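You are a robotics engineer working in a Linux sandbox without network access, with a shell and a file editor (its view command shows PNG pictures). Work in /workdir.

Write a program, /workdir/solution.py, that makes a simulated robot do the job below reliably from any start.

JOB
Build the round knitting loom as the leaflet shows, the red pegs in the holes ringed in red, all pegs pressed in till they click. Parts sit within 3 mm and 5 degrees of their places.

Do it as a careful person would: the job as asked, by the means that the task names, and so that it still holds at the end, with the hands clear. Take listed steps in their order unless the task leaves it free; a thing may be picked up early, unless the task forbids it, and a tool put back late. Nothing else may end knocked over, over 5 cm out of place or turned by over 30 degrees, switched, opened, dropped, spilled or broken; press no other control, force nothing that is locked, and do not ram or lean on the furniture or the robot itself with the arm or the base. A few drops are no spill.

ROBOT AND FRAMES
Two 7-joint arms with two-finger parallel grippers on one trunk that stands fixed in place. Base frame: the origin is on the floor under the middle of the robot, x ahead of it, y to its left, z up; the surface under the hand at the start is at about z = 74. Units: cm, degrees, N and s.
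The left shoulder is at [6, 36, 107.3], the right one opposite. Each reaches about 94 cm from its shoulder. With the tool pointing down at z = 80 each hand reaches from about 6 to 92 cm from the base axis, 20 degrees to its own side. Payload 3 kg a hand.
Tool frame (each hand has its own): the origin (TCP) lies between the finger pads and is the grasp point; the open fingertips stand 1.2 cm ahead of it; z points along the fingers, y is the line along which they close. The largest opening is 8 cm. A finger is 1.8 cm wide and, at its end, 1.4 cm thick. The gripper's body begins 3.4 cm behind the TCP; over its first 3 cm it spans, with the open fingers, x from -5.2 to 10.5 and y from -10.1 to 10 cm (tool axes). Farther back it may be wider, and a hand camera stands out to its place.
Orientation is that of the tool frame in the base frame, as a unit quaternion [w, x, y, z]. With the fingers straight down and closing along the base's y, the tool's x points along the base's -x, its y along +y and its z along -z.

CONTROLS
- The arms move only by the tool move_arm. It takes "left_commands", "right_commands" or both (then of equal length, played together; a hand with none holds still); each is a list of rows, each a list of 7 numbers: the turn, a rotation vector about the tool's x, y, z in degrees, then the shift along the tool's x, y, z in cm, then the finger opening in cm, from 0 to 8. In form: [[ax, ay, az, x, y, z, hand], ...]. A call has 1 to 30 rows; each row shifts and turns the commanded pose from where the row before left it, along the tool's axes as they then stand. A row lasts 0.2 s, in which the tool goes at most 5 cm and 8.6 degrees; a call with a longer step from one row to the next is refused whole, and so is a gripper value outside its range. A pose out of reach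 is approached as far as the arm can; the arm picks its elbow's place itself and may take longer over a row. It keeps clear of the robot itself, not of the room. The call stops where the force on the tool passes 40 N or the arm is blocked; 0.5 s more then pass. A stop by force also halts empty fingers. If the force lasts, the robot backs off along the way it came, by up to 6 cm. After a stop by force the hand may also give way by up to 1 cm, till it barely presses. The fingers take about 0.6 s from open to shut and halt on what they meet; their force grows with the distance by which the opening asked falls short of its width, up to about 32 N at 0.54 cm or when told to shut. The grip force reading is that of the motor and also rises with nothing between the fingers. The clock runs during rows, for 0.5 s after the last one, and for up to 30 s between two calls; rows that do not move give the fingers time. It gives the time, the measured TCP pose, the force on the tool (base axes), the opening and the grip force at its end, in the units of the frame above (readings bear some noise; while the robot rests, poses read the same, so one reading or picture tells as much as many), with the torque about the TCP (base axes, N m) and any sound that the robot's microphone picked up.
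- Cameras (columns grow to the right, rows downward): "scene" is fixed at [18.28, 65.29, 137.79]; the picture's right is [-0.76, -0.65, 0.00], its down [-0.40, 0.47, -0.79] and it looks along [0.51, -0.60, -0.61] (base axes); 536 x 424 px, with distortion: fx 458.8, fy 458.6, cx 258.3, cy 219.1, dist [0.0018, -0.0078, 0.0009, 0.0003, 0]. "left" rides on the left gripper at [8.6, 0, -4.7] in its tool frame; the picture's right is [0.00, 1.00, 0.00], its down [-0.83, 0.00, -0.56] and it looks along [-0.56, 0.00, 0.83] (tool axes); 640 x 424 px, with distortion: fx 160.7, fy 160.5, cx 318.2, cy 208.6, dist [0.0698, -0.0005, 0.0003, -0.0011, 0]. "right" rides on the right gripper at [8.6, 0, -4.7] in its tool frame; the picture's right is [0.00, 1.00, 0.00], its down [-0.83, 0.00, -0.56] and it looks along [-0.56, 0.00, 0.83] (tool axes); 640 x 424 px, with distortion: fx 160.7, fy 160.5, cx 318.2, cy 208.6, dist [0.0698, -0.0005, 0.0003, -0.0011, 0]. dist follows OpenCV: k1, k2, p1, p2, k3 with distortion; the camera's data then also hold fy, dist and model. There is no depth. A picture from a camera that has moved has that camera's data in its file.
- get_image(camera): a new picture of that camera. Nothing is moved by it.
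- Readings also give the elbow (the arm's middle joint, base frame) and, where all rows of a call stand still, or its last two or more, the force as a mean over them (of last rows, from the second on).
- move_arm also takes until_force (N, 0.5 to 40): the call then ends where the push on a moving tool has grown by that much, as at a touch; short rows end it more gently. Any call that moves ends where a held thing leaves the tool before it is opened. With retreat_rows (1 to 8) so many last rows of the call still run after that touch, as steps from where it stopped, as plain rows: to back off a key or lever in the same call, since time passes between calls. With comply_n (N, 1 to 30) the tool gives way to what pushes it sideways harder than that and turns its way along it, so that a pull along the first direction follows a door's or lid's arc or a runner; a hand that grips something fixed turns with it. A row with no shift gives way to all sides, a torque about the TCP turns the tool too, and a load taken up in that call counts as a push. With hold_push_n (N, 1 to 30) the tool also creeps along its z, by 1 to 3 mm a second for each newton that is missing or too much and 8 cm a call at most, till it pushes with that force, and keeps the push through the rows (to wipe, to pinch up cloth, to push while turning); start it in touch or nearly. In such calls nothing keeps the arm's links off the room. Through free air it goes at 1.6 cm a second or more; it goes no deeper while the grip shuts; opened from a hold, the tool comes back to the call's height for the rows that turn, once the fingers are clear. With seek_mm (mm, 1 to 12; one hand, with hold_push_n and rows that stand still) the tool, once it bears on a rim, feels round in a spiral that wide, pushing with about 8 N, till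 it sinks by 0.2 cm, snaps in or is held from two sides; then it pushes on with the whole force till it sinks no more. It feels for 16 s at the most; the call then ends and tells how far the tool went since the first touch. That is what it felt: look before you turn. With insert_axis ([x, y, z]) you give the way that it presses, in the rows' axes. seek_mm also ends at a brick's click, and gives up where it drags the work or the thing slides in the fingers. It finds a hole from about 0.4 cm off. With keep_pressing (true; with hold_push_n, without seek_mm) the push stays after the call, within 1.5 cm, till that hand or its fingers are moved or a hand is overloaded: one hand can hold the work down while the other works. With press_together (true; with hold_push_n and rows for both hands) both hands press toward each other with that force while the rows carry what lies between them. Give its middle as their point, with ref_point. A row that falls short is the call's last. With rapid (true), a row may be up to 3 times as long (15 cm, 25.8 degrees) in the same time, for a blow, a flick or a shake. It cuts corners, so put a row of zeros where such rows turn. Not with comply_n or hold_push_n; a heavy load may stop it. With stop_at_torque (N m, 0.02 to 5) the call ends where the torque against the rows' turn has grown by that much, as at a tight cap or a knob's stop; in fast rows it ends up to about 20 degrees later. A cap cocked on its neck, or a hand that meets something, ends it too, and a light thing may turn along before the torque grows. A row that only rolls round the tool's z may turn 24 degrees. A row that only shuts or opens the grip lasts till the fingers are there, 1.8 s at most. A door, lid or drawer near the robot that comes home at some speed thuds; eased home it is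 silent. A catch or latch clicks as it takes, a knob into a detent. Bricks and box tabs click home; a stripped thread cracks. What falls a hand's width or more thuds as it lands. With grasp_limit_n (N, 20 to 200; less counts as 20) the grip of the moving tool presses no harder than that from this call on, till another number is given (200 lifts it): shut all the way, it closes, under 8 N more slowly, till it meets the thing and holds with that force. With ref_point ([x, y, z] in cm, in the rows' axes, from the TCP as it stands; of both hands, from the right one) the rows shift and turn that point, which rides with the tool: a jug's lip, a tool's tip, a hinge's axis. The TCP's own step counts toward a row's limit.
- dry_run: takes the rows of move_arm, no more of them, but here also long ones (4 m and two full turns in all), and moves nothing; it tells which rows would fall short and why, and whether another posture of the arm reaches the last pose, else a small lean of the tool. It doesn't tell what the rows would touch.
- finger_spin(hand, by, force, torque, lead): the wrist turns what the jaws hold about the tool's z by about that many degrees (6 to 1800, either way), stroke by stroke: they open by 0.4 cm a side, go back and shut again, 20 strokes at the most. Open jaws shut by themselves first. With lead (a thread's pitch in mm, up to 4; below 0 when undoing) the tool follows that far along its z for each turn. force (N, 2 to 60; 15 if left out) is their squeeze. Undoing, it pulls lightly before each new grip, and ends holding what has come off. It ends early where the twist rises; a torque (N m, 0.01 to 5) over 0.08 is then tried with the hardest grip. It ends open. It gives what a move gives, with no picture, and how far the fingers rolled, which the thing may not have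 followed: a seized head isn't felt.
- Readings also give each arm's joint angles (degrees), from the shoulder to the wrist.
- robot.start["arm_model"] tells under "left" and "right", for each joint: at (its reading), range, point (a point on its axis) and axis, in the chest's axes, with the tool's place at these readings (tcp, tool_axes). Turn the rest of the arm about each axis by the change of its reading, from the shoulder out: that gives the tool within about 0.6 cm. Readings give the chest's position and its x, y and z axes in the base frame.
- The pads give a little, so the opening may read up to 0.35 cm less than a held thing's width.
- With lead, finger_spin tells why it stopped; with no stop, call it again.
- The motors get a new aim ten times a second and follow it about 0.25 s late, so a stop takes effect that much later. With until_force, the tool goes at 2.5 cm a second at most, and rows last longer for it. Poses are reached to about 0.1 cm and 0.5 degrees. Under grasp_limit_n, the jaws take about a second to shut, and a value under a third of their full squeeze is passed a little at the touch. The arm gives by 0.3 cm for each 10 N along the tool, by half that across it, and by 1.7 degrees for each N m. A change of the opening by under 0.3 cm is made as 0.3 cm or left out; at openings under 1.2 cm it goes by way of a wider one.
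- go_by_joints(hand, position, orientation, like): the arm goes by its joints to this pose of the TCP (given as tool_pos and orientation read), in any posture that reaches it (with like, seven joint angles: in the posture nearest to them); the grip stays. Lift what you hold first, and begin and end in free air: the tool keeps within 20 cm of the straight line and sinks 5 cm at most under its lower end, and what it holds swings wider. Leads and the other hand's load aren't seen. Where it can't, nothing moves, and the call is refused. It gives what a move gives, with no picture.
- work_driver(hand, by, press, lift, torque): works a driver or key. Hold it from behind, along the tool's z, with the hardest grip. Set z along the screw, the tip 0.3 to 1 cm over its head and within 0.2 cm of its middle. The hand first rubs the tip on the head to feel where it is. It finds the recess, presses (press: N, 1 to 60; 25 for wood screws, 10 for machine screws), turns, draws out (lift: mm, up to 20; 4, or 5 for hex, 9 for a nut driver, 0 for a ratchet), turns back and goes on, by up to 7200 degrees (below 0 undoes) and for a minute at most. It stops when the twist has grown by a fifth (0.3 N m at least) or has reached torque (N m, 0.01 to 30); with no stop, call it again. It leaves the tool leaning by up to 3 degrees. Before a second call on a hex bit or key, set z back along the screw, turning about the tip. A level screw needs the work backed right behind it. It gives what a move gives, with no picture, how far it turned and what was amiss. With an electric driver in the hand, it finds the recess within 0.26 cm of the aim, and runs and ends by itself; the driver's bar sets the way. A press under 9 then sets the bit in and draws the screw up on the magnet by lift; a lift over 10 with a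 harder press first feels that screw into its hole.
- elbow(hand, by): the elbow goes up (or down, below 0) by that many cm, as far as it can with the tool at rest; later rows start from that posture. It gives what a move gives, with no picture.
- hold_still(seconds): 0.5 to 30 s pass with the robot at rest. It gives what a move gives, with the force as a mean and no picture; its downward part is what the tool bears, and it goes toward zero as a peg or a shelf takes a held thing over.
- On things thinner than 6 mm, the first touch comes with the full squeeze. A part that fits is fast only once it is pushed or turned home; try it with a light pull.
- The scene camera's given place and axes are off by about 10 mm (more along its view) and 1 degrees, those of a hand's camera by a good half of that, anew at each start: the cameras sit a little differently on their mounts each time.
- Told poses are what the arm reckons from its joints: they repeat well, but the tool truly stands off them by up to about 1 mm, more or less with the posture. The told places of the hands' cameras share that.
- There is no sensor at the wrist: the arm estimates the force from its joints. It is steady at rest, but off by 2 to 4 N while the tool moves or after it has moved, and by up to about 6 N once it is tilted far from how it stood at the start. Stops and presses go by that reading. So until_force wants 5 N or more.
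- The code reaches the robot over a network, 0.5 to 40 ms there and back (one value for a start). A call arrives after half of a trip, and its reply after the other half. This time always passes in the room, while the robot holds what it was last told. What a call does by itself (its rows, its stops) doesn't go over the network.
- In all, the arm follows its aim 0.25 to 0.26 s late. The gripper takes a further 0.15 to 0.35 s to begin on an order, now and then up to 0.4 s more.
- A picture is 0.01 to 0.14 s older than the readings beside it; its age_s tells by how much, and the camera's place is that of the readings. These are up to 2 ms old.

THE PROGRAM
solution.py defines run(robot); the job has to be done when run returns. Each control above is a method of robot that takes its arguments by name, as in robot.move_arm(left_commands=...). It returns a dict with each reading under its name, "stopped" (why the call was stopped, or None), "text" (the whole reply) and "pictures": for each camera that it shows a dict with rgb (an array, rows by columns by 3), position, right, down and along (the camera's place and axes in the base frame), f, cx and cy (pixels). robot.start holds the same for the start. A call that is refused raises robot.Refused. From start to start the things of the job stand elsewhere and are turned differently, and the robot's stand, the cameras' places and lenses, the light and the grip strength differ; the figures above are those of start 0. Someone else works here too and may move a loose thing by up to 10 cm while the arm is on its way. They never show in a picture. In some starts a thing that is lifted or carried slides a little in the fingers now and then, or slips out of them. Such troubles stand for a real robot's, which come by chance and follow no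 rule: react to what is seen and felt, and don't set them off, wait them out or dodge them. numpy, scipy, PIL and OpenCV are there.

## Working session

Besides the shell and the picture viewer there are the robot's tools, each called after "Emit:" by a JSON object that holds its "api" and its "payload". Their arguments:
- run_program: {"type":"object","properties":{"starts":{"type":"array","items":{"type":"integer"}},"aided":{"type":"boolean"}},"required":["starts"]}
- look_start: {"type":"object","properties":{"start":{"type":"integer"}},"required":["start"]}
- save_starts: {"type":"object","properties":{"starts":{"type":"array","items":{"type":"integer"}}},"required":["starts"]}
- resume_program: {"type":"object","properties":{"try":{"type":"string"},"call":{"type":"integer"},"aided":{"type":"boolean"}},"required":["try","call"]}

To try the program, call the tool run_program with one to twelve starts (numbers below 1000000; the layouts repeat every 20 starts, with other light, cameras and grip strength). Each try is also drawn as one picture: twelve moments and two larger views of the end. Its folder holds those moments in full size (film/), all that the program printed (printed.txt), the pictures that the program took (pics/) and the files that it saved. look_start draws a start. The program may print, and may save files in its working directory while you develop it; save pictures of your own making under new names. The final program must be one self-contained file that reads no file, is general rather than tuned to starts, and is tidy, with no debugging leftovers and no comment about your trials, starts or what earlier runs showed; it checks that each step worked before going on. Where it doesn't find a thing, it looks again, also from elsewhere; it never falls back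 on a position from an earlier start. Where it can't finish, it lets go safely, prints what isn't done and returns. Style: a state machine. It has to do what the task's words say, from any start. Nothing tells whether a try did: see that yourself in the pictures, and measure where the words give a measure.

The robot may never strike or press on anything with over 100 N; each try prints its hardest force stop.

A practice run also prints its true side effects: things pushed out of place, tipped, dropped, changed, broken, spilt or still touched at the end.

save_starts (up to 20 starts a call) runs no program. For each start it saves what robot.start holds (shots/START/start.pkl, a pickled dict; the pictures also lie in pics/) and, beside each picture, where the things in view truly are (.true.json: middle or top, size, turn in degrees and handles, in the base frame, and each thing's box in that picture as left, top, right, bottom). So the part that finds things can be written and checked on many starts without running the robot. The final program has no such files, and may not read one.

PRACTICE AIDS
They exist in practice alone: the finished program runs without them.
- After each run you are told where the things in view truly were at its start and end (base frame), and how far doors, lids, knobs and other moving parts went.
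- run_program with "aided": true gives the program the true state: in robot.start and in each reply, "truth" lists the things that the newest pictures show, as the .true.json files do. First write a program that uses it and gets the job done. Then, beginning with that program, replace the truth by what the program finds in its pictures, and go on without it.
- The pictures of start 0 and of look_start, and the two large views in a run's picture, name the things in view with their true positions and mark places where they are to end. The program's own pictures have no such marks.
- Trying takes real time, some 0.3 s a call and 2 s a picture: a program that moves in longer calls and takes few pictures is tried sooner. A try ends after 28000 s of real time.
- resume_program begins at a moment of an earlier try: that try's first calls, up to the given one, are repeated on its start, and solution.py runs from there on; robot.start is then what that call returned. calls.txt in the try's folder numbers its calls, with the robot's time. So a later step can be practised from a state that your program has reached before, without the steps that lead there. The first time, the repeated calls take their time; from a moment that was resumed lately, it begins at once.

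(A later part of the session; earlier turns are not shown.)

```bash
cd /workdir; ls; wc -l src/*; ls runs 2>/dev/null | tail -20
```

```text
__pycache__
dev
pics
runs
shots
solution.py
src
src_v1
src_v2
src_v3
start0
tmp
   69 src/a_head.py
  103 src/b_geom.py
   67 src/c_view.py
  129 src/d1_marks.py
  178 src/d2_things.py
   84 src/d3_pegs.py
  140 src/e_arm.py
  255 src/f_bench.py
  242 src/g_plan.py
  610 src/h_job.py
 1877 total
024_start187
024_start188
024_start189
024_start190
024_start191
024_start192
024_start193
024_start194
025_start10124
025_start1015
025_start11225
025_start12326
025_start2316
025_start3417
025_start4518
025_start5619
025_start6720
025_start7821
025_start8922
025_start9023
```

```bash
cd /workdir; cat src/h_job.py
```

```text
# ---------------------------------------------------------------- the state machine

State = enum.Enum("State", """SURVEY CHOOSE CALIBRATE FIND_LOOM SLIDE_LOOM
                              FIND_RIMS PICK_RIM TURN_RIM SEAT_RIM LAY_RIM DRAG_RIM
                              FIND_PEGS PICK_PEG SEAT_PEG PRESS_PEG FIND_STRAY PICK_STRAY STOW_PEG
                              INSPECT GIVE_UP FINISH END""")


class Job:
    """Each state is a method that does one step, checks it and names the next state."""

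    def __init__(self, robot):
        self.robot = robot
        self.left, self.right = Arm(robot, "left"), Arm(robot, "right")
        self.bench = Bench()
        self.arm = None  # the working arm
        self.overview = None  # a picture of the whole table
        self.loom_lost = False  # whether the loom has to be looked for
        self.sited = set()  # the phases for which the loom's place is settled
        self.colour = None  # of the peg that is being worked on
        self.spill = None  # where a part last left the fingers
        self.searched = False  # whether fallen pegs have been looked for since then
        self.presses = collections.Counter()  # extra presses for each hole
        self.visits = collections.Counter()  # of each state since the loom last grew

    def run(self):
        """Steps through the states; gives up when one comes round too often without the loom growing."""
        state, best = State.SURVEY, 0
        while state is not State.END:
            built = len(self.bench.rims) + len(self.bench.pegs)
            if built > best:
                best = built
                self.visits.clear()
            self.visits[state] += 1
            if self.visits[state] > PATIENCE and state is not State.CHOOSE:
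                state = State.GIVE_UP
            print(state.name)  #D
            try:
                state = getattr(self, state.name.lower())()
            except self.robot.Refused:
                print('   REFUSED', traceback.format_exc()[-300:])  #D
                state = {State.GIVE_UP: State.FINISH, State.FINISH: State.END}.get(state, State.GIVE_UP)
        self.report()

    def report(self):
        """Prints what isn't done."""
        bench = self.bench
        undone = {"rims are not seated": 4 - len(bench.rims), "pegs are not in the loom": 16 - len(bench.pegs),
                  "pegs have not clicked": len(bench.pegs - bench.clicked)}
        lines = [f"{count} {what}" for what, count in undone.items() if count]
        print("Not done: " + "; ".join(lines) + "." if lines else "Done: the loom is built.")

    # ------------------------------------------------------------ helpers shared by the states

    def use(self, arm):
        """Makes an arm the working one, with the other out of its way."""
        if arm is not self.arm:
            self.arm = self.left if arm is self.right else self.right
            self.travel(self.arm.rest)
            self.arm = arm
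        return arm

    def swerve(self, state):
        """A direction to look from, another one each time that a state comes round."""
        return (0, 40, -40)[(self.visits[state] - 1) % 3]

    def places_around(self, *centres):
        """Places of the table at which to search, beginning where a part was last lost."""
        offsets = np.vstack([np.zeros(3), circle(16, 6)])
        places = [np.array([*centre[:2], MAT_Z]) + offset
                  for centre in (self.spill, *centres) if centre is not None for offset in offsets]
        return [place for place in places if 0 < place[0] - self.bench.edge < 44]

    def travel(self, goal, opening=None):
        """Takes the working hand and its part to a pose in free air; tells whether both got there."""
        arm = self.arm
        points = hand_points(max(arm.gap, opening or 0))
        if arm.part:
            points = np.vstack([points, carry(arm.in_hand, arm.part.body)])
        for _ in range(3):
            if arm.part and not arm.holds(arm.part):
                break
            if arm.move(*route(arm, self.bench.relief(), goal, points), opening=opening):
                return not arm.part or arm.holds(arm.part)
            print('   travel missed', np.round(goal[:3, 3], 1), np.round(arm.pose[:3, 3], 1))  #D
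            if arm.stopped:
                arm.rise(2.0)
        return False

    def look_at(self, target, height, back=4.0, turned=0.0):
        """A picture of a place from above, or None if the arm cannot get there."""
        arm = self.arm
        pose = viewpoint(arm, self.bench.relief(), np.asarray(target, float), height, back, turned)
        if pose is None or not self.travel(pose):
            return None
        view = arm.look()
        if arm.part:
            view.hide(carry(view.tool @ arm.in_hand, arm.part.body))
        return view

    def take(self, part, pose, way_in):
        """Comes down on a grip and shuts the fingers; tells whether they hold the part."""
        arm = self.arm
        arm.move(shifted(pose, way_in), pace=2.0, opening=part.opening, until_force=10)
        if not arm.stopped:
            arm.move(pose, pace=0.5, until_force=9)
        if norm((arm.pose - pose)[:3, 3]) < 0.3:
            arm.grip(0)
            print('   gripped', arm.gap, arm.force, np.round((arm.pose - pose)[:3, 3], 2))  #D
            if arm.holds(part):
                arm.part = part
                return True
            arm.release(part.opening)
        arm.move(shifted(arm.pose, 2 * way_in), pace=2.0)
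        return False

    def let_go(self, rise):
        self.arm.release(self.arm.part.opening)
        self.arm.rise(rise, pace=2.5)

    def lost_part(self):
        """Tells whether the part has slipped out of the fingers, and if so opens them."""
        if self.arm.holds(self.arm.part):
            return False
        print('   LOST')  #D
        self.spill, self.searched = self.arm.pose[:3, 3], False
        self.let_go(3.0)
        return True

    def stray_plan(self):
        """A fallen peg that can be taken, with the arm and the grip for it, or None."""
        plans = ((stray, arm, plan_stray(arm, self.bench, stray))
                 for stray in self.bench.strays for arm in (self.right, self.left))
        return next((plan for plan in plans if plan[2] is not None), None)

    def read_overview(self):
        """Finds the furniture and the bare ring in the picture of the whole table."""
        bench, view = self.bench, self.overview
        mat = find_slab(view, MAT_HALF, MAT_Z, *MAT_AREA)
        holder = find_holder(view, *HOLDER_AREA)
        centre = find_ring(view, *RING_AREA)
        if centre is None or mat is None or holder is None:
            return False
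        bench.mat, bench.holder, bench.leaflet = mat, holder, find_leaflet(view)
        if not self.left.calibrated:
            bench.loom = frame(centre)
        kit = [carry(mat, rectangle(*MAT_HALF)), carry(holder, rectangle(*HOLDER_HALF)), centre + circle(9, 16)]
        bench.edge = find_table_edge(view, np.vstack(kit)[:, 0].min())
        print('   survey', bench.edge, [None if p is None else (np.round(p[:2, 3], 1), round(bearing(p[:, 0]))) for p in (bench.leaflet, bench.mat, bench.holder)])  #D
        return True

    def measure_rim(self):
        """Sees how the rim sits in the fingers, where it may have slid; gives the picture and whether it showed."""
        arm = self.arm
        view = arm.look()
        guesses = [view.tool @ arm.in_hand @ frame(-slid * UP) for slid in (0.0, 0.35, 0.7)]
        rim, agreeing = max((fit(view, guess, RIM_MARKS, (0.3, 0.4, 0.25, 2, 2, 3), (0.8, 0.4, 0.3))
                             for guess in guesses), key=lambda entry: entry[1])
        print('   held rim', agreeing, np.round(np.r_[(inverse(view.tool @ arm.in_hand) @ rim)[:3, 3], turn_vector(inverse(view.tool @ arm.in_hand) @ rim)], 2).tolist())  #D
        if agreeing >= 4 and norm((rim - guesses[0])[:3, 3]) < 1.3:
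            arm.in_hand = inverse(view.tool) @ rim
        view.hide(carry(view.tool @ arm.in_hand, RIM.body))
        return view, agreeing >= 3

    def measure_peg(self):
        """Sees how the peg sits in the fingers, where it mostly slides lengthwise; gives the picture."""
        arm = self.arm
        view = arm.look()
        peg, _ = fit_peg([view], view.tool @ arm.in_hand, (0.5, 0.15, 1.0, 1, 8, 0), (0.04, 0.1, 0.5, 0.5, 0.6, 1))
        change = inverse(view.tool @ arm.in_hand) @ peg  #D
        print('   held peg', round(_, 2), 'head', np.round(change[:3, 3], 2), 'tip', np.round(carry(change, (0, 0, -6.5)) + 6.5 * UP, 2))  #D
        arm.in_hand = inverse(view.tool) @ peg
        view.hide(carry(peg, PEG.body))
        return view

    def enter(self, home):
        """Lowers the peg's tip into the hole under a pose; tells whether it is in, else it is lifted again."""
        arm = self.arm
        arm.move(arm.carrying(shifted(home, 3.1 * UP)), pace=2.0)
        arm.aim = arm.pose
        arm.move(*(arm.carrying(shifted(home, up * UP)) for up in (2.9, 1.0)), pace=0.3, until_force=10)
        print('   entered', round(arm.height_over(home), 2), arm.force)  #D
        if arm.height_over(home) > PEG_STEM - 0.7:
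            arm.seek()
            print('   sought', round(arm.height_over(home), 2), arm.force, np.round((arm.pose @ arm.in_hand - home)[:2, 3], 2))  #D
        if arm.height_over(home) < PEG_STEM - 0.6 and arm.holds(PEG):
            return True
        arm.rise(3.0)
        return False

    # ------------------------------------------------------------ states: the table and the ring

    def survey(self):
        """Looks over the whole table."""
        arm = self.use(self.left)
        axes = tool_axes(0, -8)
        eye = np.array([40.0, 8.0 + 0.3 * self.swerve(State.SURVEY), 112.0])
        self.travel(frame(eye - axes @ CAMERA_PLACE, axes))
        self.overview = arm.look()
        return State.CHOOSE if self.read_overview() else State.SURVEY

    def choose(self):
        """Takes the steps in the leaflet's order."""
        bench = self.bench
        if not self.left.calibrated:
            return State.CALIBRATE
        if self.loom_lost:
            return State.FIND_LOOM
        if self.arm.part:
            return State.SEAT_PEG
        if bench.phase() not in self.sited:
            return State.SLIDE_LOOM
        if not self.right.calibrated:
            return State.CALIBRATE
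        if bench.phase() == "rims":
            counted = len(bench.rims) + len(bench.loose_rims) >= 4 or self.visits[State.FIND_RIMS] > 1
            return State.PICK_RIM if bench.loose_rims and counted else State.FIND_RIMS
        if any(self.presses[hole] < 2 for hole in bench.pegs - bench.clicked):
            return State.PRESS_PEG
        if not bench.wanted():
            return State.INSPECT
        if None in bench.stock.values():
            return State.FIND_PEGS
        at_hand = set(bench.wanted()) & set(bench.stock.values())
        if self.stray_plan():
            return State.PICK_STRAY
        if bench.missing() and not (self.searched and at_hand):
            return State.FIND_STRAY
        self.colour = min(at_hand)
        return State.PICK_PEG

    def calibrate(self):
        """Learns from the bare ring how a hand's camera sits, and where the ring is."""
        arm = self.use(self.right if self.left.calibrated else self.left)
        bench, views, poses = self.bench, [], []
        for turned, height, back in ((0, 20, 3), (65, 15, 8), (-65, 15, 8)):
            view = self.look_at(bench.loom[:3, 3], height, back, turned + self.swerve(State.CALIBRATE) / 4)
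            pose = view and sight_ring(view, bench.loom[:3, 3], bearing((poses or [bench.loom])[0][:, 0]))
            if pose is None:
                return State.SURVEY if arm is self.left else State.FIND_LOOM
            views.append(view)
            poses.append(pose)
        result = calibrate(views, poses)
        if result is None:
            return State.CALIBRATE
        arm.mount, ring = result
        arm.calibrated = True
        self.place_loom(along_grain(views, ring))
        if arm is self.left:
            self.overview.remount(arm.mount)
            self.read_overview()
        return State.CHOOSE

    def place_loom(self, pose):
        """Notes where the loom is; if it has been moved, its site has to be judged anew."""
        if norm((pose - self.bench.loom)[:3, 3]) > 1.0:
            self.sited.clear()
        self.bench.loom, self.loom_lost = pose, False

    def find_loom(self):
        """Looks for a loom that is no longer where it was."""
        arm, bench = self.use(self.arm if self.arm.calibrated else self.left), self.bench
        before = bench.loom
        for turned, offset in ((0, (0, 0, 0)), (40, (0, 9, 0)), (-40, (0, -9, 0)), (0, (-9, 0, 0))):
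            near = before[:3, 3] + offset
            view = self.look_at(near, 24, turned=turned + self.swerve(State.FIND_LOOM))
            if arm.part and self.lost_part():
                bench.forget_stock()
            if view and bench.find_loom(view, near, 14):
                found, bench.loom = bench.loom, before
                self.place_loom(found)
                return State.CHOOSE
        return State.FIND_LOOM

    def slide_loom(self):
        """Draws the loom to where the arms have reach and room for the next step, if it is not there."""
        bench = self.bench
        site = loom_site(bench) if bench.wanted() and self.visits[State.SLIDE_LOOM] < 6 else None
        pose = None if site is None else plan_slide(self.left, bench, site)
        if pose is None:
            self.sited.add(bench.phase())
            return State.CHOOSE
        arm, grip = self.use(self.left), inverse(bench.loom) @ pose
        if not self.travel(shifted(pose, 9 * UP), RING.opening):
            return State.SLIDE_LOOM
        if not bench.follow_loom(arm.look()) or not self.take(RING, bench.loom @ grip, 3.5 * UP):
            return State.FIND_LOOM
        start = arm.pose
        arm.move(shifted(bench.loom @ grip, site - bench.loom[:3, 3]), pace=1.0, until_force=20)
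        bench.loom = shifted(bench.loom, (arm.pose - start)[:3, 3] * (1, 1, 0))
        self.let_go(9.0)
        return State.SLIDE_LOOM if bench.follow_loom(arm.look()) else State.FIND_LOOM

    # ------------------------------------------------------------ states: the rims

    def find_rims(self):
        """Looks for the loose rims: on the mat first, then all round."""
        self.use(self.left)
        bench = self.bench
        bench.loose_rims = []
        places = [*carry(bench.mat, [(-5, 0, 0), (13, 0, 0)]), *self.places_around(bench.mat[:3, 3], bench.loom[:3, 3])]
        for count, place in enumerate(places):
            view = self.look_at(place, 19, turned=self.swerve(State.FIND_RIMS))
            if view:
                bench.note_rims(view, place, 16)
            if count and len(bench.loose_rims) + len(bench.rims) >= 4:
                break
        return State.CHOOSE

    def pick_rim(self):
        """Takes a loose rim; one that is held awkwardly is first laid down for a better grip."""
        arm, bench = self.use(self.left), self.bench
        plan = plan_rim(arm, bench)
        if plan is None or (plan[1].cost >= AWKWARD and self.visits[State.PICK_RIM] % 4 == 0):
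            return State.DRAG_RIM
        noted, grip = plan
        if not self.travel(shifted(noted @ grip.first, 6.5 * UP), RIM.opening):
            return State.FIND_RIMS
        view = arm.look()
        rim, agreeing = bench.fit_loose_rim(view, noted)
        bench.loose_rims = [other for other in bench.loose_rims if other is not noted]
        print('   rim at', agreeing, np.round(rim[:3, 3], 2), np.round(rim[:3, 2], 2), round(bearing(rim[:, 0])), 'grip', grip.cost, np.round(grip.first[:3, 3], 1), np.round(tilt_and_yaw(grip.first)[0]))  #D
        if agreeing < (5 if grip.cost < AWKWARD else 4):
            bench.note_rims(view, noted[:3, 3], 12)
            return State.CHOOSE
        if not arm.reaches(rim @ grip.first, 0.2):
            bench.loose_rims.append(rim)
            return State.PICK_RIM
        if not self.take(RIM, rim @ grip.first, 2.6 * rim[:3, 2]):
            return State.FIND_RIMS
        arm.in_hand = inverse(grip.settled)
        if grip.cost >= AWKWARD and self.visits[State.LAY_RIM] < 3:
            return State.LAY_RIM
        if not self.measure_rim()[1] and self.visits[State.PICK_RIM] < 3:
            self.let_go(6.0)
            return State.FIND_RIMS
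        arm.rise(3.0)
        return State.SEAT_RIM if red_side_up(view, rim) else State.TURN_RIM

    def turn_rim(self):
        """Passes a rim that lay upside down to the right hand, which takes it by its red side."""
        giver, taker = self.left, self.right
        plan = plan_handover(giver, taker, self.bench)
        if plan is None or not self.travel(giver.carrying(plan[0] @ OTHER_FACE)):
            return State.FIND_RIMS if self.lost_part() else State.LAY_RIM
        self.measure_rim()
        rim, grip = giver.pose @ giver.in_hand @ OTHER_FACE, plan[1]
        self.arm = taker
        if self.travel(shifted(rim @ grip, 6.5 * rim[:3, 2]), RIM.opening):
            view = taker.look()
            rim, agreeing = fit(view, rim, RIM_MARKS, (0.3, 0.3, 0.3, 2, 2, 2), (0.6, 0.3))
            print('   handover', agreeing, red_side_up(view, rim), np.round((inverse(giver.pose @ giver.in_hand @ OTHER_FACE) @ rim)[:3, 3], 2), np.round(grip[:3, 3], 1))  #D
            if agreeing >= 4 and red_side_up(view, rim) and self.take(RIM, rim @ grip, 2.6 * rim[:3, 2]):
                taker.in_hand = inverse(grip)
                giver.release(RIM.opening)
                giver.move(shifted(giver.pose, -8 * rim[:3, 2]), pace=2.0)
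                self.arm = giver
                self.use(taker)
                return State.SEAT_RIM
        self.use(giver)
        return State.LAY_RIM

    def seat_rim(self):
        """Carries the rim in the hand low to its quarter, lifts it for a look and lowers it onto its two dowels."""
        arm, bench = self.arm, self.bench
        quarter = plan_quarter(arm, bench, bench.relief(), inverse(arm.in_hand))
        if quarter is None:
            return State.LAY_RIM

        def over(out, up):
            return arm.carrying(bench.seat(quarter) @ frame((out, 0, up)))

        self.travel(over(0.5, 3.2))
        for up, in_place in ((9.0, bench.follow_loom), (3.2, lambda view: not bench.loom_is_gone(view))):
            if not self.travel(over(0.5, up)):
                return State.FIND_RIMS if self.lost_part() else State.SEAT_RIM
            if not in_place(self.measure_rim()[0]):
                self.loom_lost = True
                return State.LAY_RIM
        out = 0.3 if bench.rims & {(quarter - 1) % 4, (quarter + 1) % 4} else 0.0
        arm.move(over(out, 2.2), over(out, 1.4), over(0, 1.4), over(0, -0.3), pace=0.3, until_force=18)
        print('   rim height', round(arm.height_over(bench.seat(quarter)), 2), arm.force, np.round((inverse(bench.seat(quarter)) @ arm.pose @ arm.in_hand)[:2, 3], 2))  #D
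        if arm.height_over(bench.seat(quarter)) > 0.5:
            arm.seek()
            print('   rim sought', round(arm.height_over(bench.seat(quarter)), 2), arm.force, np.round((inverse(bench.seat(quarter)) @ arm.pose @ arm.in_hand)[:2, 3], 2))  #D
        if arm.height_over(bench.seat(quarter)) > 0.6:
            arm.rise(3.0)
            return State.SEAT_RIM
        self.let_go(9.0)
        view = arm.look()
        bench.rims.add(quarter)
        self.loom_lost = not bench.follow_loom(view)
        rim, agreeing = fit(view, bench.seat(quarter), RIM_MARKS, (0.3, 0.3, 0.3, 1, 1, 2), (0.6, 0.3))
        print('   rim seated', agreeing, np.round((inverse(bench.seat(quarter)) @ rim)[:3, 3], 2), round(bench.off_seat(rim, quarter), 2))  #D
        if self.loom_lost or agreeing < 4 or bench.off_seat(rim, quarter) > 0.35 or not red_side_up(view, rim):
            bench.rims.remove(quarter)
        return State.CHOOSE

    def lay_rim(self):
        """Lays the rim in the hand down, and keeps it low on the way."""
        arm, bench = self.arm, self.bench
        rest = plan_rim_rest(arm, bench)
        if rest is None:
            return State.GIVE_UP
        if not self.travel(arm.carrying(shifted(rest, 1.6 * UP))):
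            return State.FIND_RIMS if self.lost_part() else State.LAY_RIM
        self.measure_rim()
        arm.move(arm.carrying(shifted(rest, -0.5 * UP)), pace=0.5, until_force=7)
        bench.loose_rims.append(rest)
        self.let_go(6.0)
        return State.CHOOSE

    def drag_rim(self):
        """Draws a rim that offers no good grip toward the mat, with the shut fingertips on its top."""
        arm, bench = self.use(self.left), self.bench
        noted = bench.loose_rims[self.visits[State.DRAG_RIM] % len(bench.loose_rims)]
        pose = plan_drag(arm, bench, noted)
        if pose is None or not self.travel(shifted(pose, 4 * UP), 0.0):
            return State.FIND_RIMS
        rim, agreeing = bench.fit_loose_rim(arm.look(), noted)
        print('   drag', agreeing, np.round(rim[:3, 3], 1), np.round(pose[:3, 3], 1), np.round(pose[:3, 2], 2))  #D
        if agreeing >= 3:
            arm.move(shifted(pose, (rim - noted)[:3, 3] - UP), pace=0.4, until_force=7)
            way = (bench.mat - rim)[:3, 3] * (1, 1, 0)
            if arm.stopped:
                pressing = shifted(arm.pose, -0.2 * UP)
                arm.move(pressing, shifted(pressing, way * min(1.0, 5.0 / norm(way))), pace=0.7)
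                print('   dragged', np.round(arm.pose[:3, 3], 1), arm.force)  #D
            arm.rise(4.0)
        return State.FIND_RIMS

    # ------------------------------------------------------------ states: the pegs

    def find_pegs(self):
        """Finds the holder, and which of its places hold a peg of which colour."""
        self.use(self.right)
        bench, holder, stock = self.bench, None, {}
        bench.forget_stock()
        for turned in (0, 70, -70):
            centre = bench.holder[:3, 3]
            view = self.look_at(centre, 23, 2, turned + self.swerve(State.FIND_PEGS) / 2)
            if view and holder is None:
                holder = find_holder(view, centre, 13)
            if view and holder is not None:
                seen = {place: head_colour(view, holder, top) for place, top in enumerate(HOLDER_PLACES)}
                stock.update({place: colour for place, colour in seen.items() if colour})
                if len(stock) + len(bench.pegs) >= 16:
                    break
        print('   pegs', ''.join(stock.get(place, '-')[0] for place in range(16)))  #D
        if holder is None:
            return State.FIND_PEGS
        bench.holder, bench.stock = holder, stock
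        return State.CHOOSE

    def pick_peg(self):
        """Draws a peg of the colour that is due out of the holder."""
        arm, bench = self.use(self.right), self.bench
        plan = plan_peg(arm, bench, self.colour)
        if plan is None:
            return State.FIND_PEGS
        place, yaw, grip = plan
        if not self.travel(shifted(bench.in_holder(place, yaw) @ grip, PEG_HOVER * UP), PEG.opening):
            return State.FIND_PEGS
        view = arm.look()
        if not bench.follow_holder(view):
            return State.FIND_PEGS
        if head_colour(view, bench.holder, HOLDER_PLACES[place]) not in (self.colour, None):
            return State.FIND_PEGS
        peg = bench.in_holder(place, yaw)
        if not self.take(PEG, peg @ grip, 3.8 * UP):
            return State.FIND_PEGS
        del bench.stock[place]
        arm.in_hand = inverse(arm.pose) @ peg
        arm.in_hand[1, 3] = 0.0
        arm.move(shifted(peg @ grip, 3 * UP), pace=1.0)
        return State.SEAT_PEG

    def seat_peg(self):
        """Puts the peg in the hand into its hole and presses it till it clicks."""
        arm, bench = self.arm, self.bench
        hole = bench.next_hole(self.colour)
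        yaws = peg_yaws(arm, bench.relief(), bench.in_loom(hole), inverse(arm.in_hand), True)
        if not yaws or self.visits[State.SEAT_PEG] % 4 == 0:
            return State.STOW_PEG
        yaw = min(yaws, key=yaws.get)
        if not self.travel(arm.carrying(shifted(bench.in_loom(hole, yaw), PEG_HOVER * UP))):
            return State.FIND_PEGS if self.lost_part() else State.SEAT_PEG
        if not bench.follow_loom(self.measure_peg()):
            return State.FIND_LOOM
        home, clicks = bench.in_loom(hole, yaw), arm.clicks
        if not self.enter(home):
            return State.SEAT_PEG
        down = shifted(arm.aim, -arm.height_over(home) * UP)
        for beyond in (0.6, 1.5):
            if arm.clicks == clicks:
                arm.move(shifted(down, -beyond * UP), pace=0.3, until_force=24)
                print('   pressed', hole, round(arm.height_over(home), 2), arm.force, arm.clicks - clicks)  #D
        bench.pegs.add(hole)
        if arm.clicks > clicks:
            bench.clicked.add(hole)
        self.let_go(4.5)
        return State.CHOOSE

    def press_peg(self):
        """Presses a peg that has not clicked, with the shut fingers on its head."""
        arm, bench = self.use(self.right), self.bench
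        hole = min(bench.pegs - bench.clicked, key=lambda hole: self.presses[hole])
        grip = frame(1.2 * UP, tool_axes(0))
        yaws = peg_yaws(arm, bench.relief(), bench.in_loom(hole), shifted(grip, 0.3 * UP), False)
        yaw = min(yaws, key=yaws.get, default=0.0)
        if not self.travel(shifted(bench.in_loom(hole, yaw) @ grip, 6 * UP), 0.0):
            return State.PRESS_PEG
        if not bench.follow_loom(arm.look()):
            return State.FIND_LOOM
        touching, clicks = bench.in_loom(hole, yaw) @ grip, arm.clicks
        arm.move(shifted(touching, 2.8 * UP), shifted(touching, -1.0 * UP), pace=0.3, until_force=28)
        print('   pressed head', hole, round((arm.pose - touching)[2, 3], 2), arm.force, arm.clicks - clicks)  #D
        self.presses[hole] += 1
        if arm.clicks > clicks:
            bench.clicked.add(hole)
        elif (arm.pose - touching)[2, 3] < -0.6:
            bench.pegs.remove(hole)
            del self.presses[hole]
        arm.move(shifted(touching, 4 * UP), pace=2.0)
        return State.CHOOSE

    def find_stray(self):
        """Looks for the pegs that have fallen, at each place from three sides."""
        self.use(self.right)
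        bench = self.bench
        bench.strays, self.searched = [], True
        for place in self.places_around(bench.holder[:3, 3], bench.loom[:3, 3]):
            views = [self.look_at(place, 19, 9, turned + self.swerve(State.FIND_STRAY) / 2) for turned in (-65, 0, 65)]
            views = [view for view in views if view]
            if any(bench.loom_is_gone(view) for view in views):
                return State.FIND_LOOM
            bench.note_strays(views, place)
            if len(bench.strays) + len(bench.stock) + len(bench.pegs) >= 16:
                return State.CHOOSE
        return State.FIND_PEGS

    def pick_stray(self):
        """Takes a fallen peg, with whichever hand can also stand it in the holder."""
        stray, arm, grip = self.stray_plan()
        self.use(arm)
        pose = stray.pose @ grip
        arrived = self.travel(shifted(pose, 5 * UP), PEG.opening)
        self.bench.strays = [other for other in self.bench.strays if other is not stray]
        self.colour, self.spill, self.searched = stray.colour, pose[:3, 3], False
        if not arrived or not self.take(PEG, pose, 2.5 * UP):
            return State.CHOOSE
        arm.in_hand = inverse(grip)
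        arm.rise(3.0)
        return State.STOW_PEG

    def stow_peg(self):
        """Stands the peg in the hand in the holder, to take it again by a plain grip."""
        arm, bench = self.arm, self.bench
        plan = plan_stow(arm, bench, inverse(arm.in_hand))
        if plan is None:
            return State.GIVE_UP
        print('   stow', plan)  #D
        if not self.travel(arm.carrying(shifted(bench.in_holder(*plan), PEG_HOVER * UP))):
            return State.FIND_PEGS if self.lost_part() else State.STOW_PEG
        bench.follow_holder(self.measure_peg())
        if not self.enter(bench.in_holder(*plan)):
            return State.STOW_PEG
        self.let_go(6.0)
        return State.FIND_PEGS

    # ------------------------------------------------------------ states: the end

    def inspect(self):
        """Checks from above that every hole has a peg of its colour."""
        bench, unseen = self.bench, set(range(16))
        for turned in (-50, 50, 0):
            view = self.look_at(bench.loom[:3, 3], 22, 6, turned + self.swerve(State.INSPECT) / 2)
            if not view or not bench.follow_loom(view):
                return State.FIND_LOOM
            unseen -= {hole for hole in unseen if head_colour(view, bench.loom, LOOM_PLACES[hole]) == colour_for(hole)}
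            print('   inspect', unseen)  #D
            if not unseen:
                return State.FINISH
        bench.clicked -= unseen
        return State.CHOOSE

    def give_up(self):
        """Puts down what is still in the hand."""
        arm = self.arm
        if arm.part is RIM:
            self.lay_rim()
        elif arm.part is PEG:
            self.stow_peg()
        if arm.part:
            over_mat = self.bench.mat[:3, 3] + 10 * UP
            self.travel(frame(over_mat if arm is self.left else self.bench.loom[:3, 3] + 14 * UP, arm.pose[:3, :3]))
            arm.move(frame((*arm.pose[:2, 3], TABLE_Z), arm.pose[:3, :3]), pace=0.5, until_force=7)
            self.let_go(8.0)
        return State.FINISH

    def finish(self):
        """Takes the hand clear."""
        self.travel(self.arm.rest)
        return State.END


def run(robot):
    Job(robot).run()
```

```bash
cd /workdir; ls runs/025_start2316 runs/025_start2316/film | head -50; cat runs/025_start2316/printed.txt; wc -l runs/025_start2316/calls.txt; sed -n 1,5p runs/025_start2316/calls.txt | cut -c1-400; cat src/e_arm.py
```

```text
runs/025_start2316:
calls.txt
film
film.png
pics
printed.txt
solution.py

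runs/025_start2316/film:
00_0s.png
01_33s.png
02_55s.png
03_79s.png
04_104s.png
05_135s.png
06_186s.png
07_236s.png
08_294s.png
09_365s.png
10_452s.png
11_551s.png
Done: the loom is built.
336 runs/025_start2316/calls.txt
1 2.8 s move_arm
2 4.9 s move_arm
3 4.9 s get_image
4 7.4 s move_arm
5 7.4 s get_image
# ---------------------------------------------------------------- arms

def spare_reach(side, pose):
    """How much farther the arm could stretch at this tool pose."""
    flange = pose[:3, 3] - WRIST_ALONG * pose[:3, 2] - SHOULDER[side]
    along = flange @ pose[:3, 2]
    aside = math.sqrt(max(flange @ flange - along ** 2, 0.0))
    return ARM_LENGTH - math.hypot(along, aside - WRIST_ASIDE)


def twist_of(side, pose, near=None):
    """The tool's yaw against the arm's heading, unwrapped into the wrist's range."""
    if near is None:
        near = sum(TWIST_RANGE[side]) / 2
    heading = bearing(pose[:3, 3] - WRIST_ALONG * pose[:3, 2] - SHOULDER[side])
    return near + wrap(tilt_and_yaw(pose)[1] - heading - near)


def spare_twist(side, pose):
    low, high = TWIST_RANGE[side]
    twist = twist_of(side, pose)
    return min(twist - low, high - twist)


def hand_points(opening):
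    """Points on the hand's surface in the tool frame, with a little room around the body."""
    parts = [sheet((-5.2, 3.5), (-10.3, 10.3), 1.0, -3.0), sheet((3.5, 10.7), (-2.2, 2.2), 1.0, -3.0)]
    parts += [rectangle(4.4, 10.3, 1.5) + (-0.8, 0, z) for z in (-5.0, -7.5, -10.0)]
    parts += [rectangle(3.6, 2.2, 1.5) + (7.1, 0, z) for z in (-5.0, -7.0)]
    parts += [circle(6.0, 16, z) for z in (-13.0, -17.0, -21.0, -26.0)]
    for z, thickness in ((1.2, 1.4), (0.0, 1.6), (-1.2, 1.9), (-2.1, 2.3)):
        finger = sheet((-0.9, 0.9), (opening / 2, opening / 2 + thickness), 0.6, z)
        parts += [finger, finger * (1, -1, 1)]
    return np.vstack(parts)


class Arm:
    """One arm with its gripper and camera; keeps track of the commanded pose and of the part in the hand."""

    def __init__(self, robot, side):
        self.robot, self.side = robot, side
        self.mount, self.calibrated = np.zeros(6), False
        self.part = self.in_hand = None
        self.clicks = 0
        self.read(robot.start)
        self.aim, self.opening = self.pose, min(self.gap, 8.0)
        self.table_tone = table_tone(View(robot.start["pictures"][side], self.pose[:3, 3], self.gap, self.mount))
        self.rest = frame((38.0, 1.42 * SHOULDER[side][1], 102.0), tool_axes(0.55 * SHOULDER[side][1]))

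    def read(self, reply):
        """Takes this arm's readings from a reply, and counts the clicks that were heard."""
        w, x, y, z = reply[f"{self.side}_orientation"]
        self.pose = frame(reply[f"{self.side}_tool_pos"], Rotation.from_quat([x, y, z, w]).as_matrix())
        self.gap = reply[f"{self.side}_finger_gap"]
        self.force = np.array(reply[f"{self.side}_ft_force"], float)
        self.stopped = bool(reply.get("stopped"))
        self.clicks += any(sound in str(reply.get("heard")) for sound in ("snap", "click"))

    def look(self):
        picture = self.robot.get_image(camera=self.side)["pictures"][self.side]
        return View(picture, self.pose[:3, 3], self.gap, self.mount, self.table_tone)

    def reaches(self, pose, spare=0.8):
        return spare_reach(self.side, pose) > spare and spare_twist(self.side, pose) > 8

    def holds(self, part):
        return self.opening == 0 and part.gaps[0] < self.gap < part.gaps[1]

    def carrying(self, pose):
        """The tool pose that brings the part in the hand to a pose."""
        return pose @ inverse(self.in_hand)

    def height_over(self, pose):
        """How far the part in the hand is above a pose."""
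        return (self.pose @ self.in_hand - pose)[2, 3]

    def send(self, rows, **options):
        """Plays rows; tells whether they ran to their end."""
        for first in range(0, len(rows), 30):
            part = [[*map(float, row), float(self.opening)] for row in rows[first:first + 30]]
            self.read(self.robot.move_arm(**{f"{self.side}_commands": part}, **options))
            if self.stopped:
                print('   stopped', self.side, self.robot.log[-1][2]['stopped'][11:75], np.round(self.pose[:3, 3], 2), self.force, self.gap)  #D
                self.aim = self.pose
                return False
        return True

    def path(self, start, end, pace):
        """Poses along a straight line, with the wrist turning the way that its range allows."""
        (tilt0, yaw0), (tilt1, yaw1) = tilt_and_yaw(start), tilt_and_yaw(end)
        twist = twist_of(self.side, end) - twist_of(self.side, start)
        spin = twist + wrap(yaw1 - yaw0 - twist)
        shift = end[:3, 3] - start[:3, 3]
        count = max(1, math.ceil(norm(shift) / pace), math.ceil((abs(spin) + norm(tilt1 - tilt0)) / 8.0))
        return [frame(start[:3, 3] + s * shift, turn(tilt0 + s * (tilt1 - tilt0)) @ tool_axes(yaw0 + s * spin))
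                for s in np.arange(1, count + 1) / count]

    def rows_through(self, poses, pace):
        """Rows that lead through the poses, with a halt at each."""
        rows, at = [], self.aim
        for pose in poses:
            for following in self.path(at, pose, pace):
                step = inverse(at) @ following
                rows.append([*turn_vector(step), *step[:3, 3]])
                at = following
            rows.append(STILL)
        return rows

    def move(self, *poses, pace=4.0, opening=None, **options):
        """Moves through the poses; tells whether the tool got to the last one."""
        if opening is not None:
            self.opening = opening
        if not self.send(self.rows_through(poses, pace), **options):
            return False
        miss = inverse(poses[-1]) @ self.pose
        arrived = norm(miss[:3, 3]) < 0.3 and norm(turn_vector(miss)) < 1.2
        share = 0.25 if arrived else 1.0 if norm(self.force) < 5 else 0.0
        self.aim = nudged(poses[-1], share * np.r_[miss[:3, 3], turn_vector(miss)])
        return arrived

    def rise(self, height, pace=1.0):
        self.move(shifted(self.pose, height * UP), pace=pace)

    def seek(self):
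        """Feels round for the hole or the dowels under the part in the hand."""
        self.send([STILL] * 3, hold_push_n=8, seek_mm=5, insert_axis=(-self.pose[2, :3]).tolist())
        self.aim = self.pose

    def grip(self, opening):
        self.opening = opening
        self.send([STILL])

    def release(self, opening):
        """Takes the load off the arm, then opens the fingers."""
        if norm(self.force) > 5:
            self.move(self.pose)
        self.grip(opening)
        self.part = None
```

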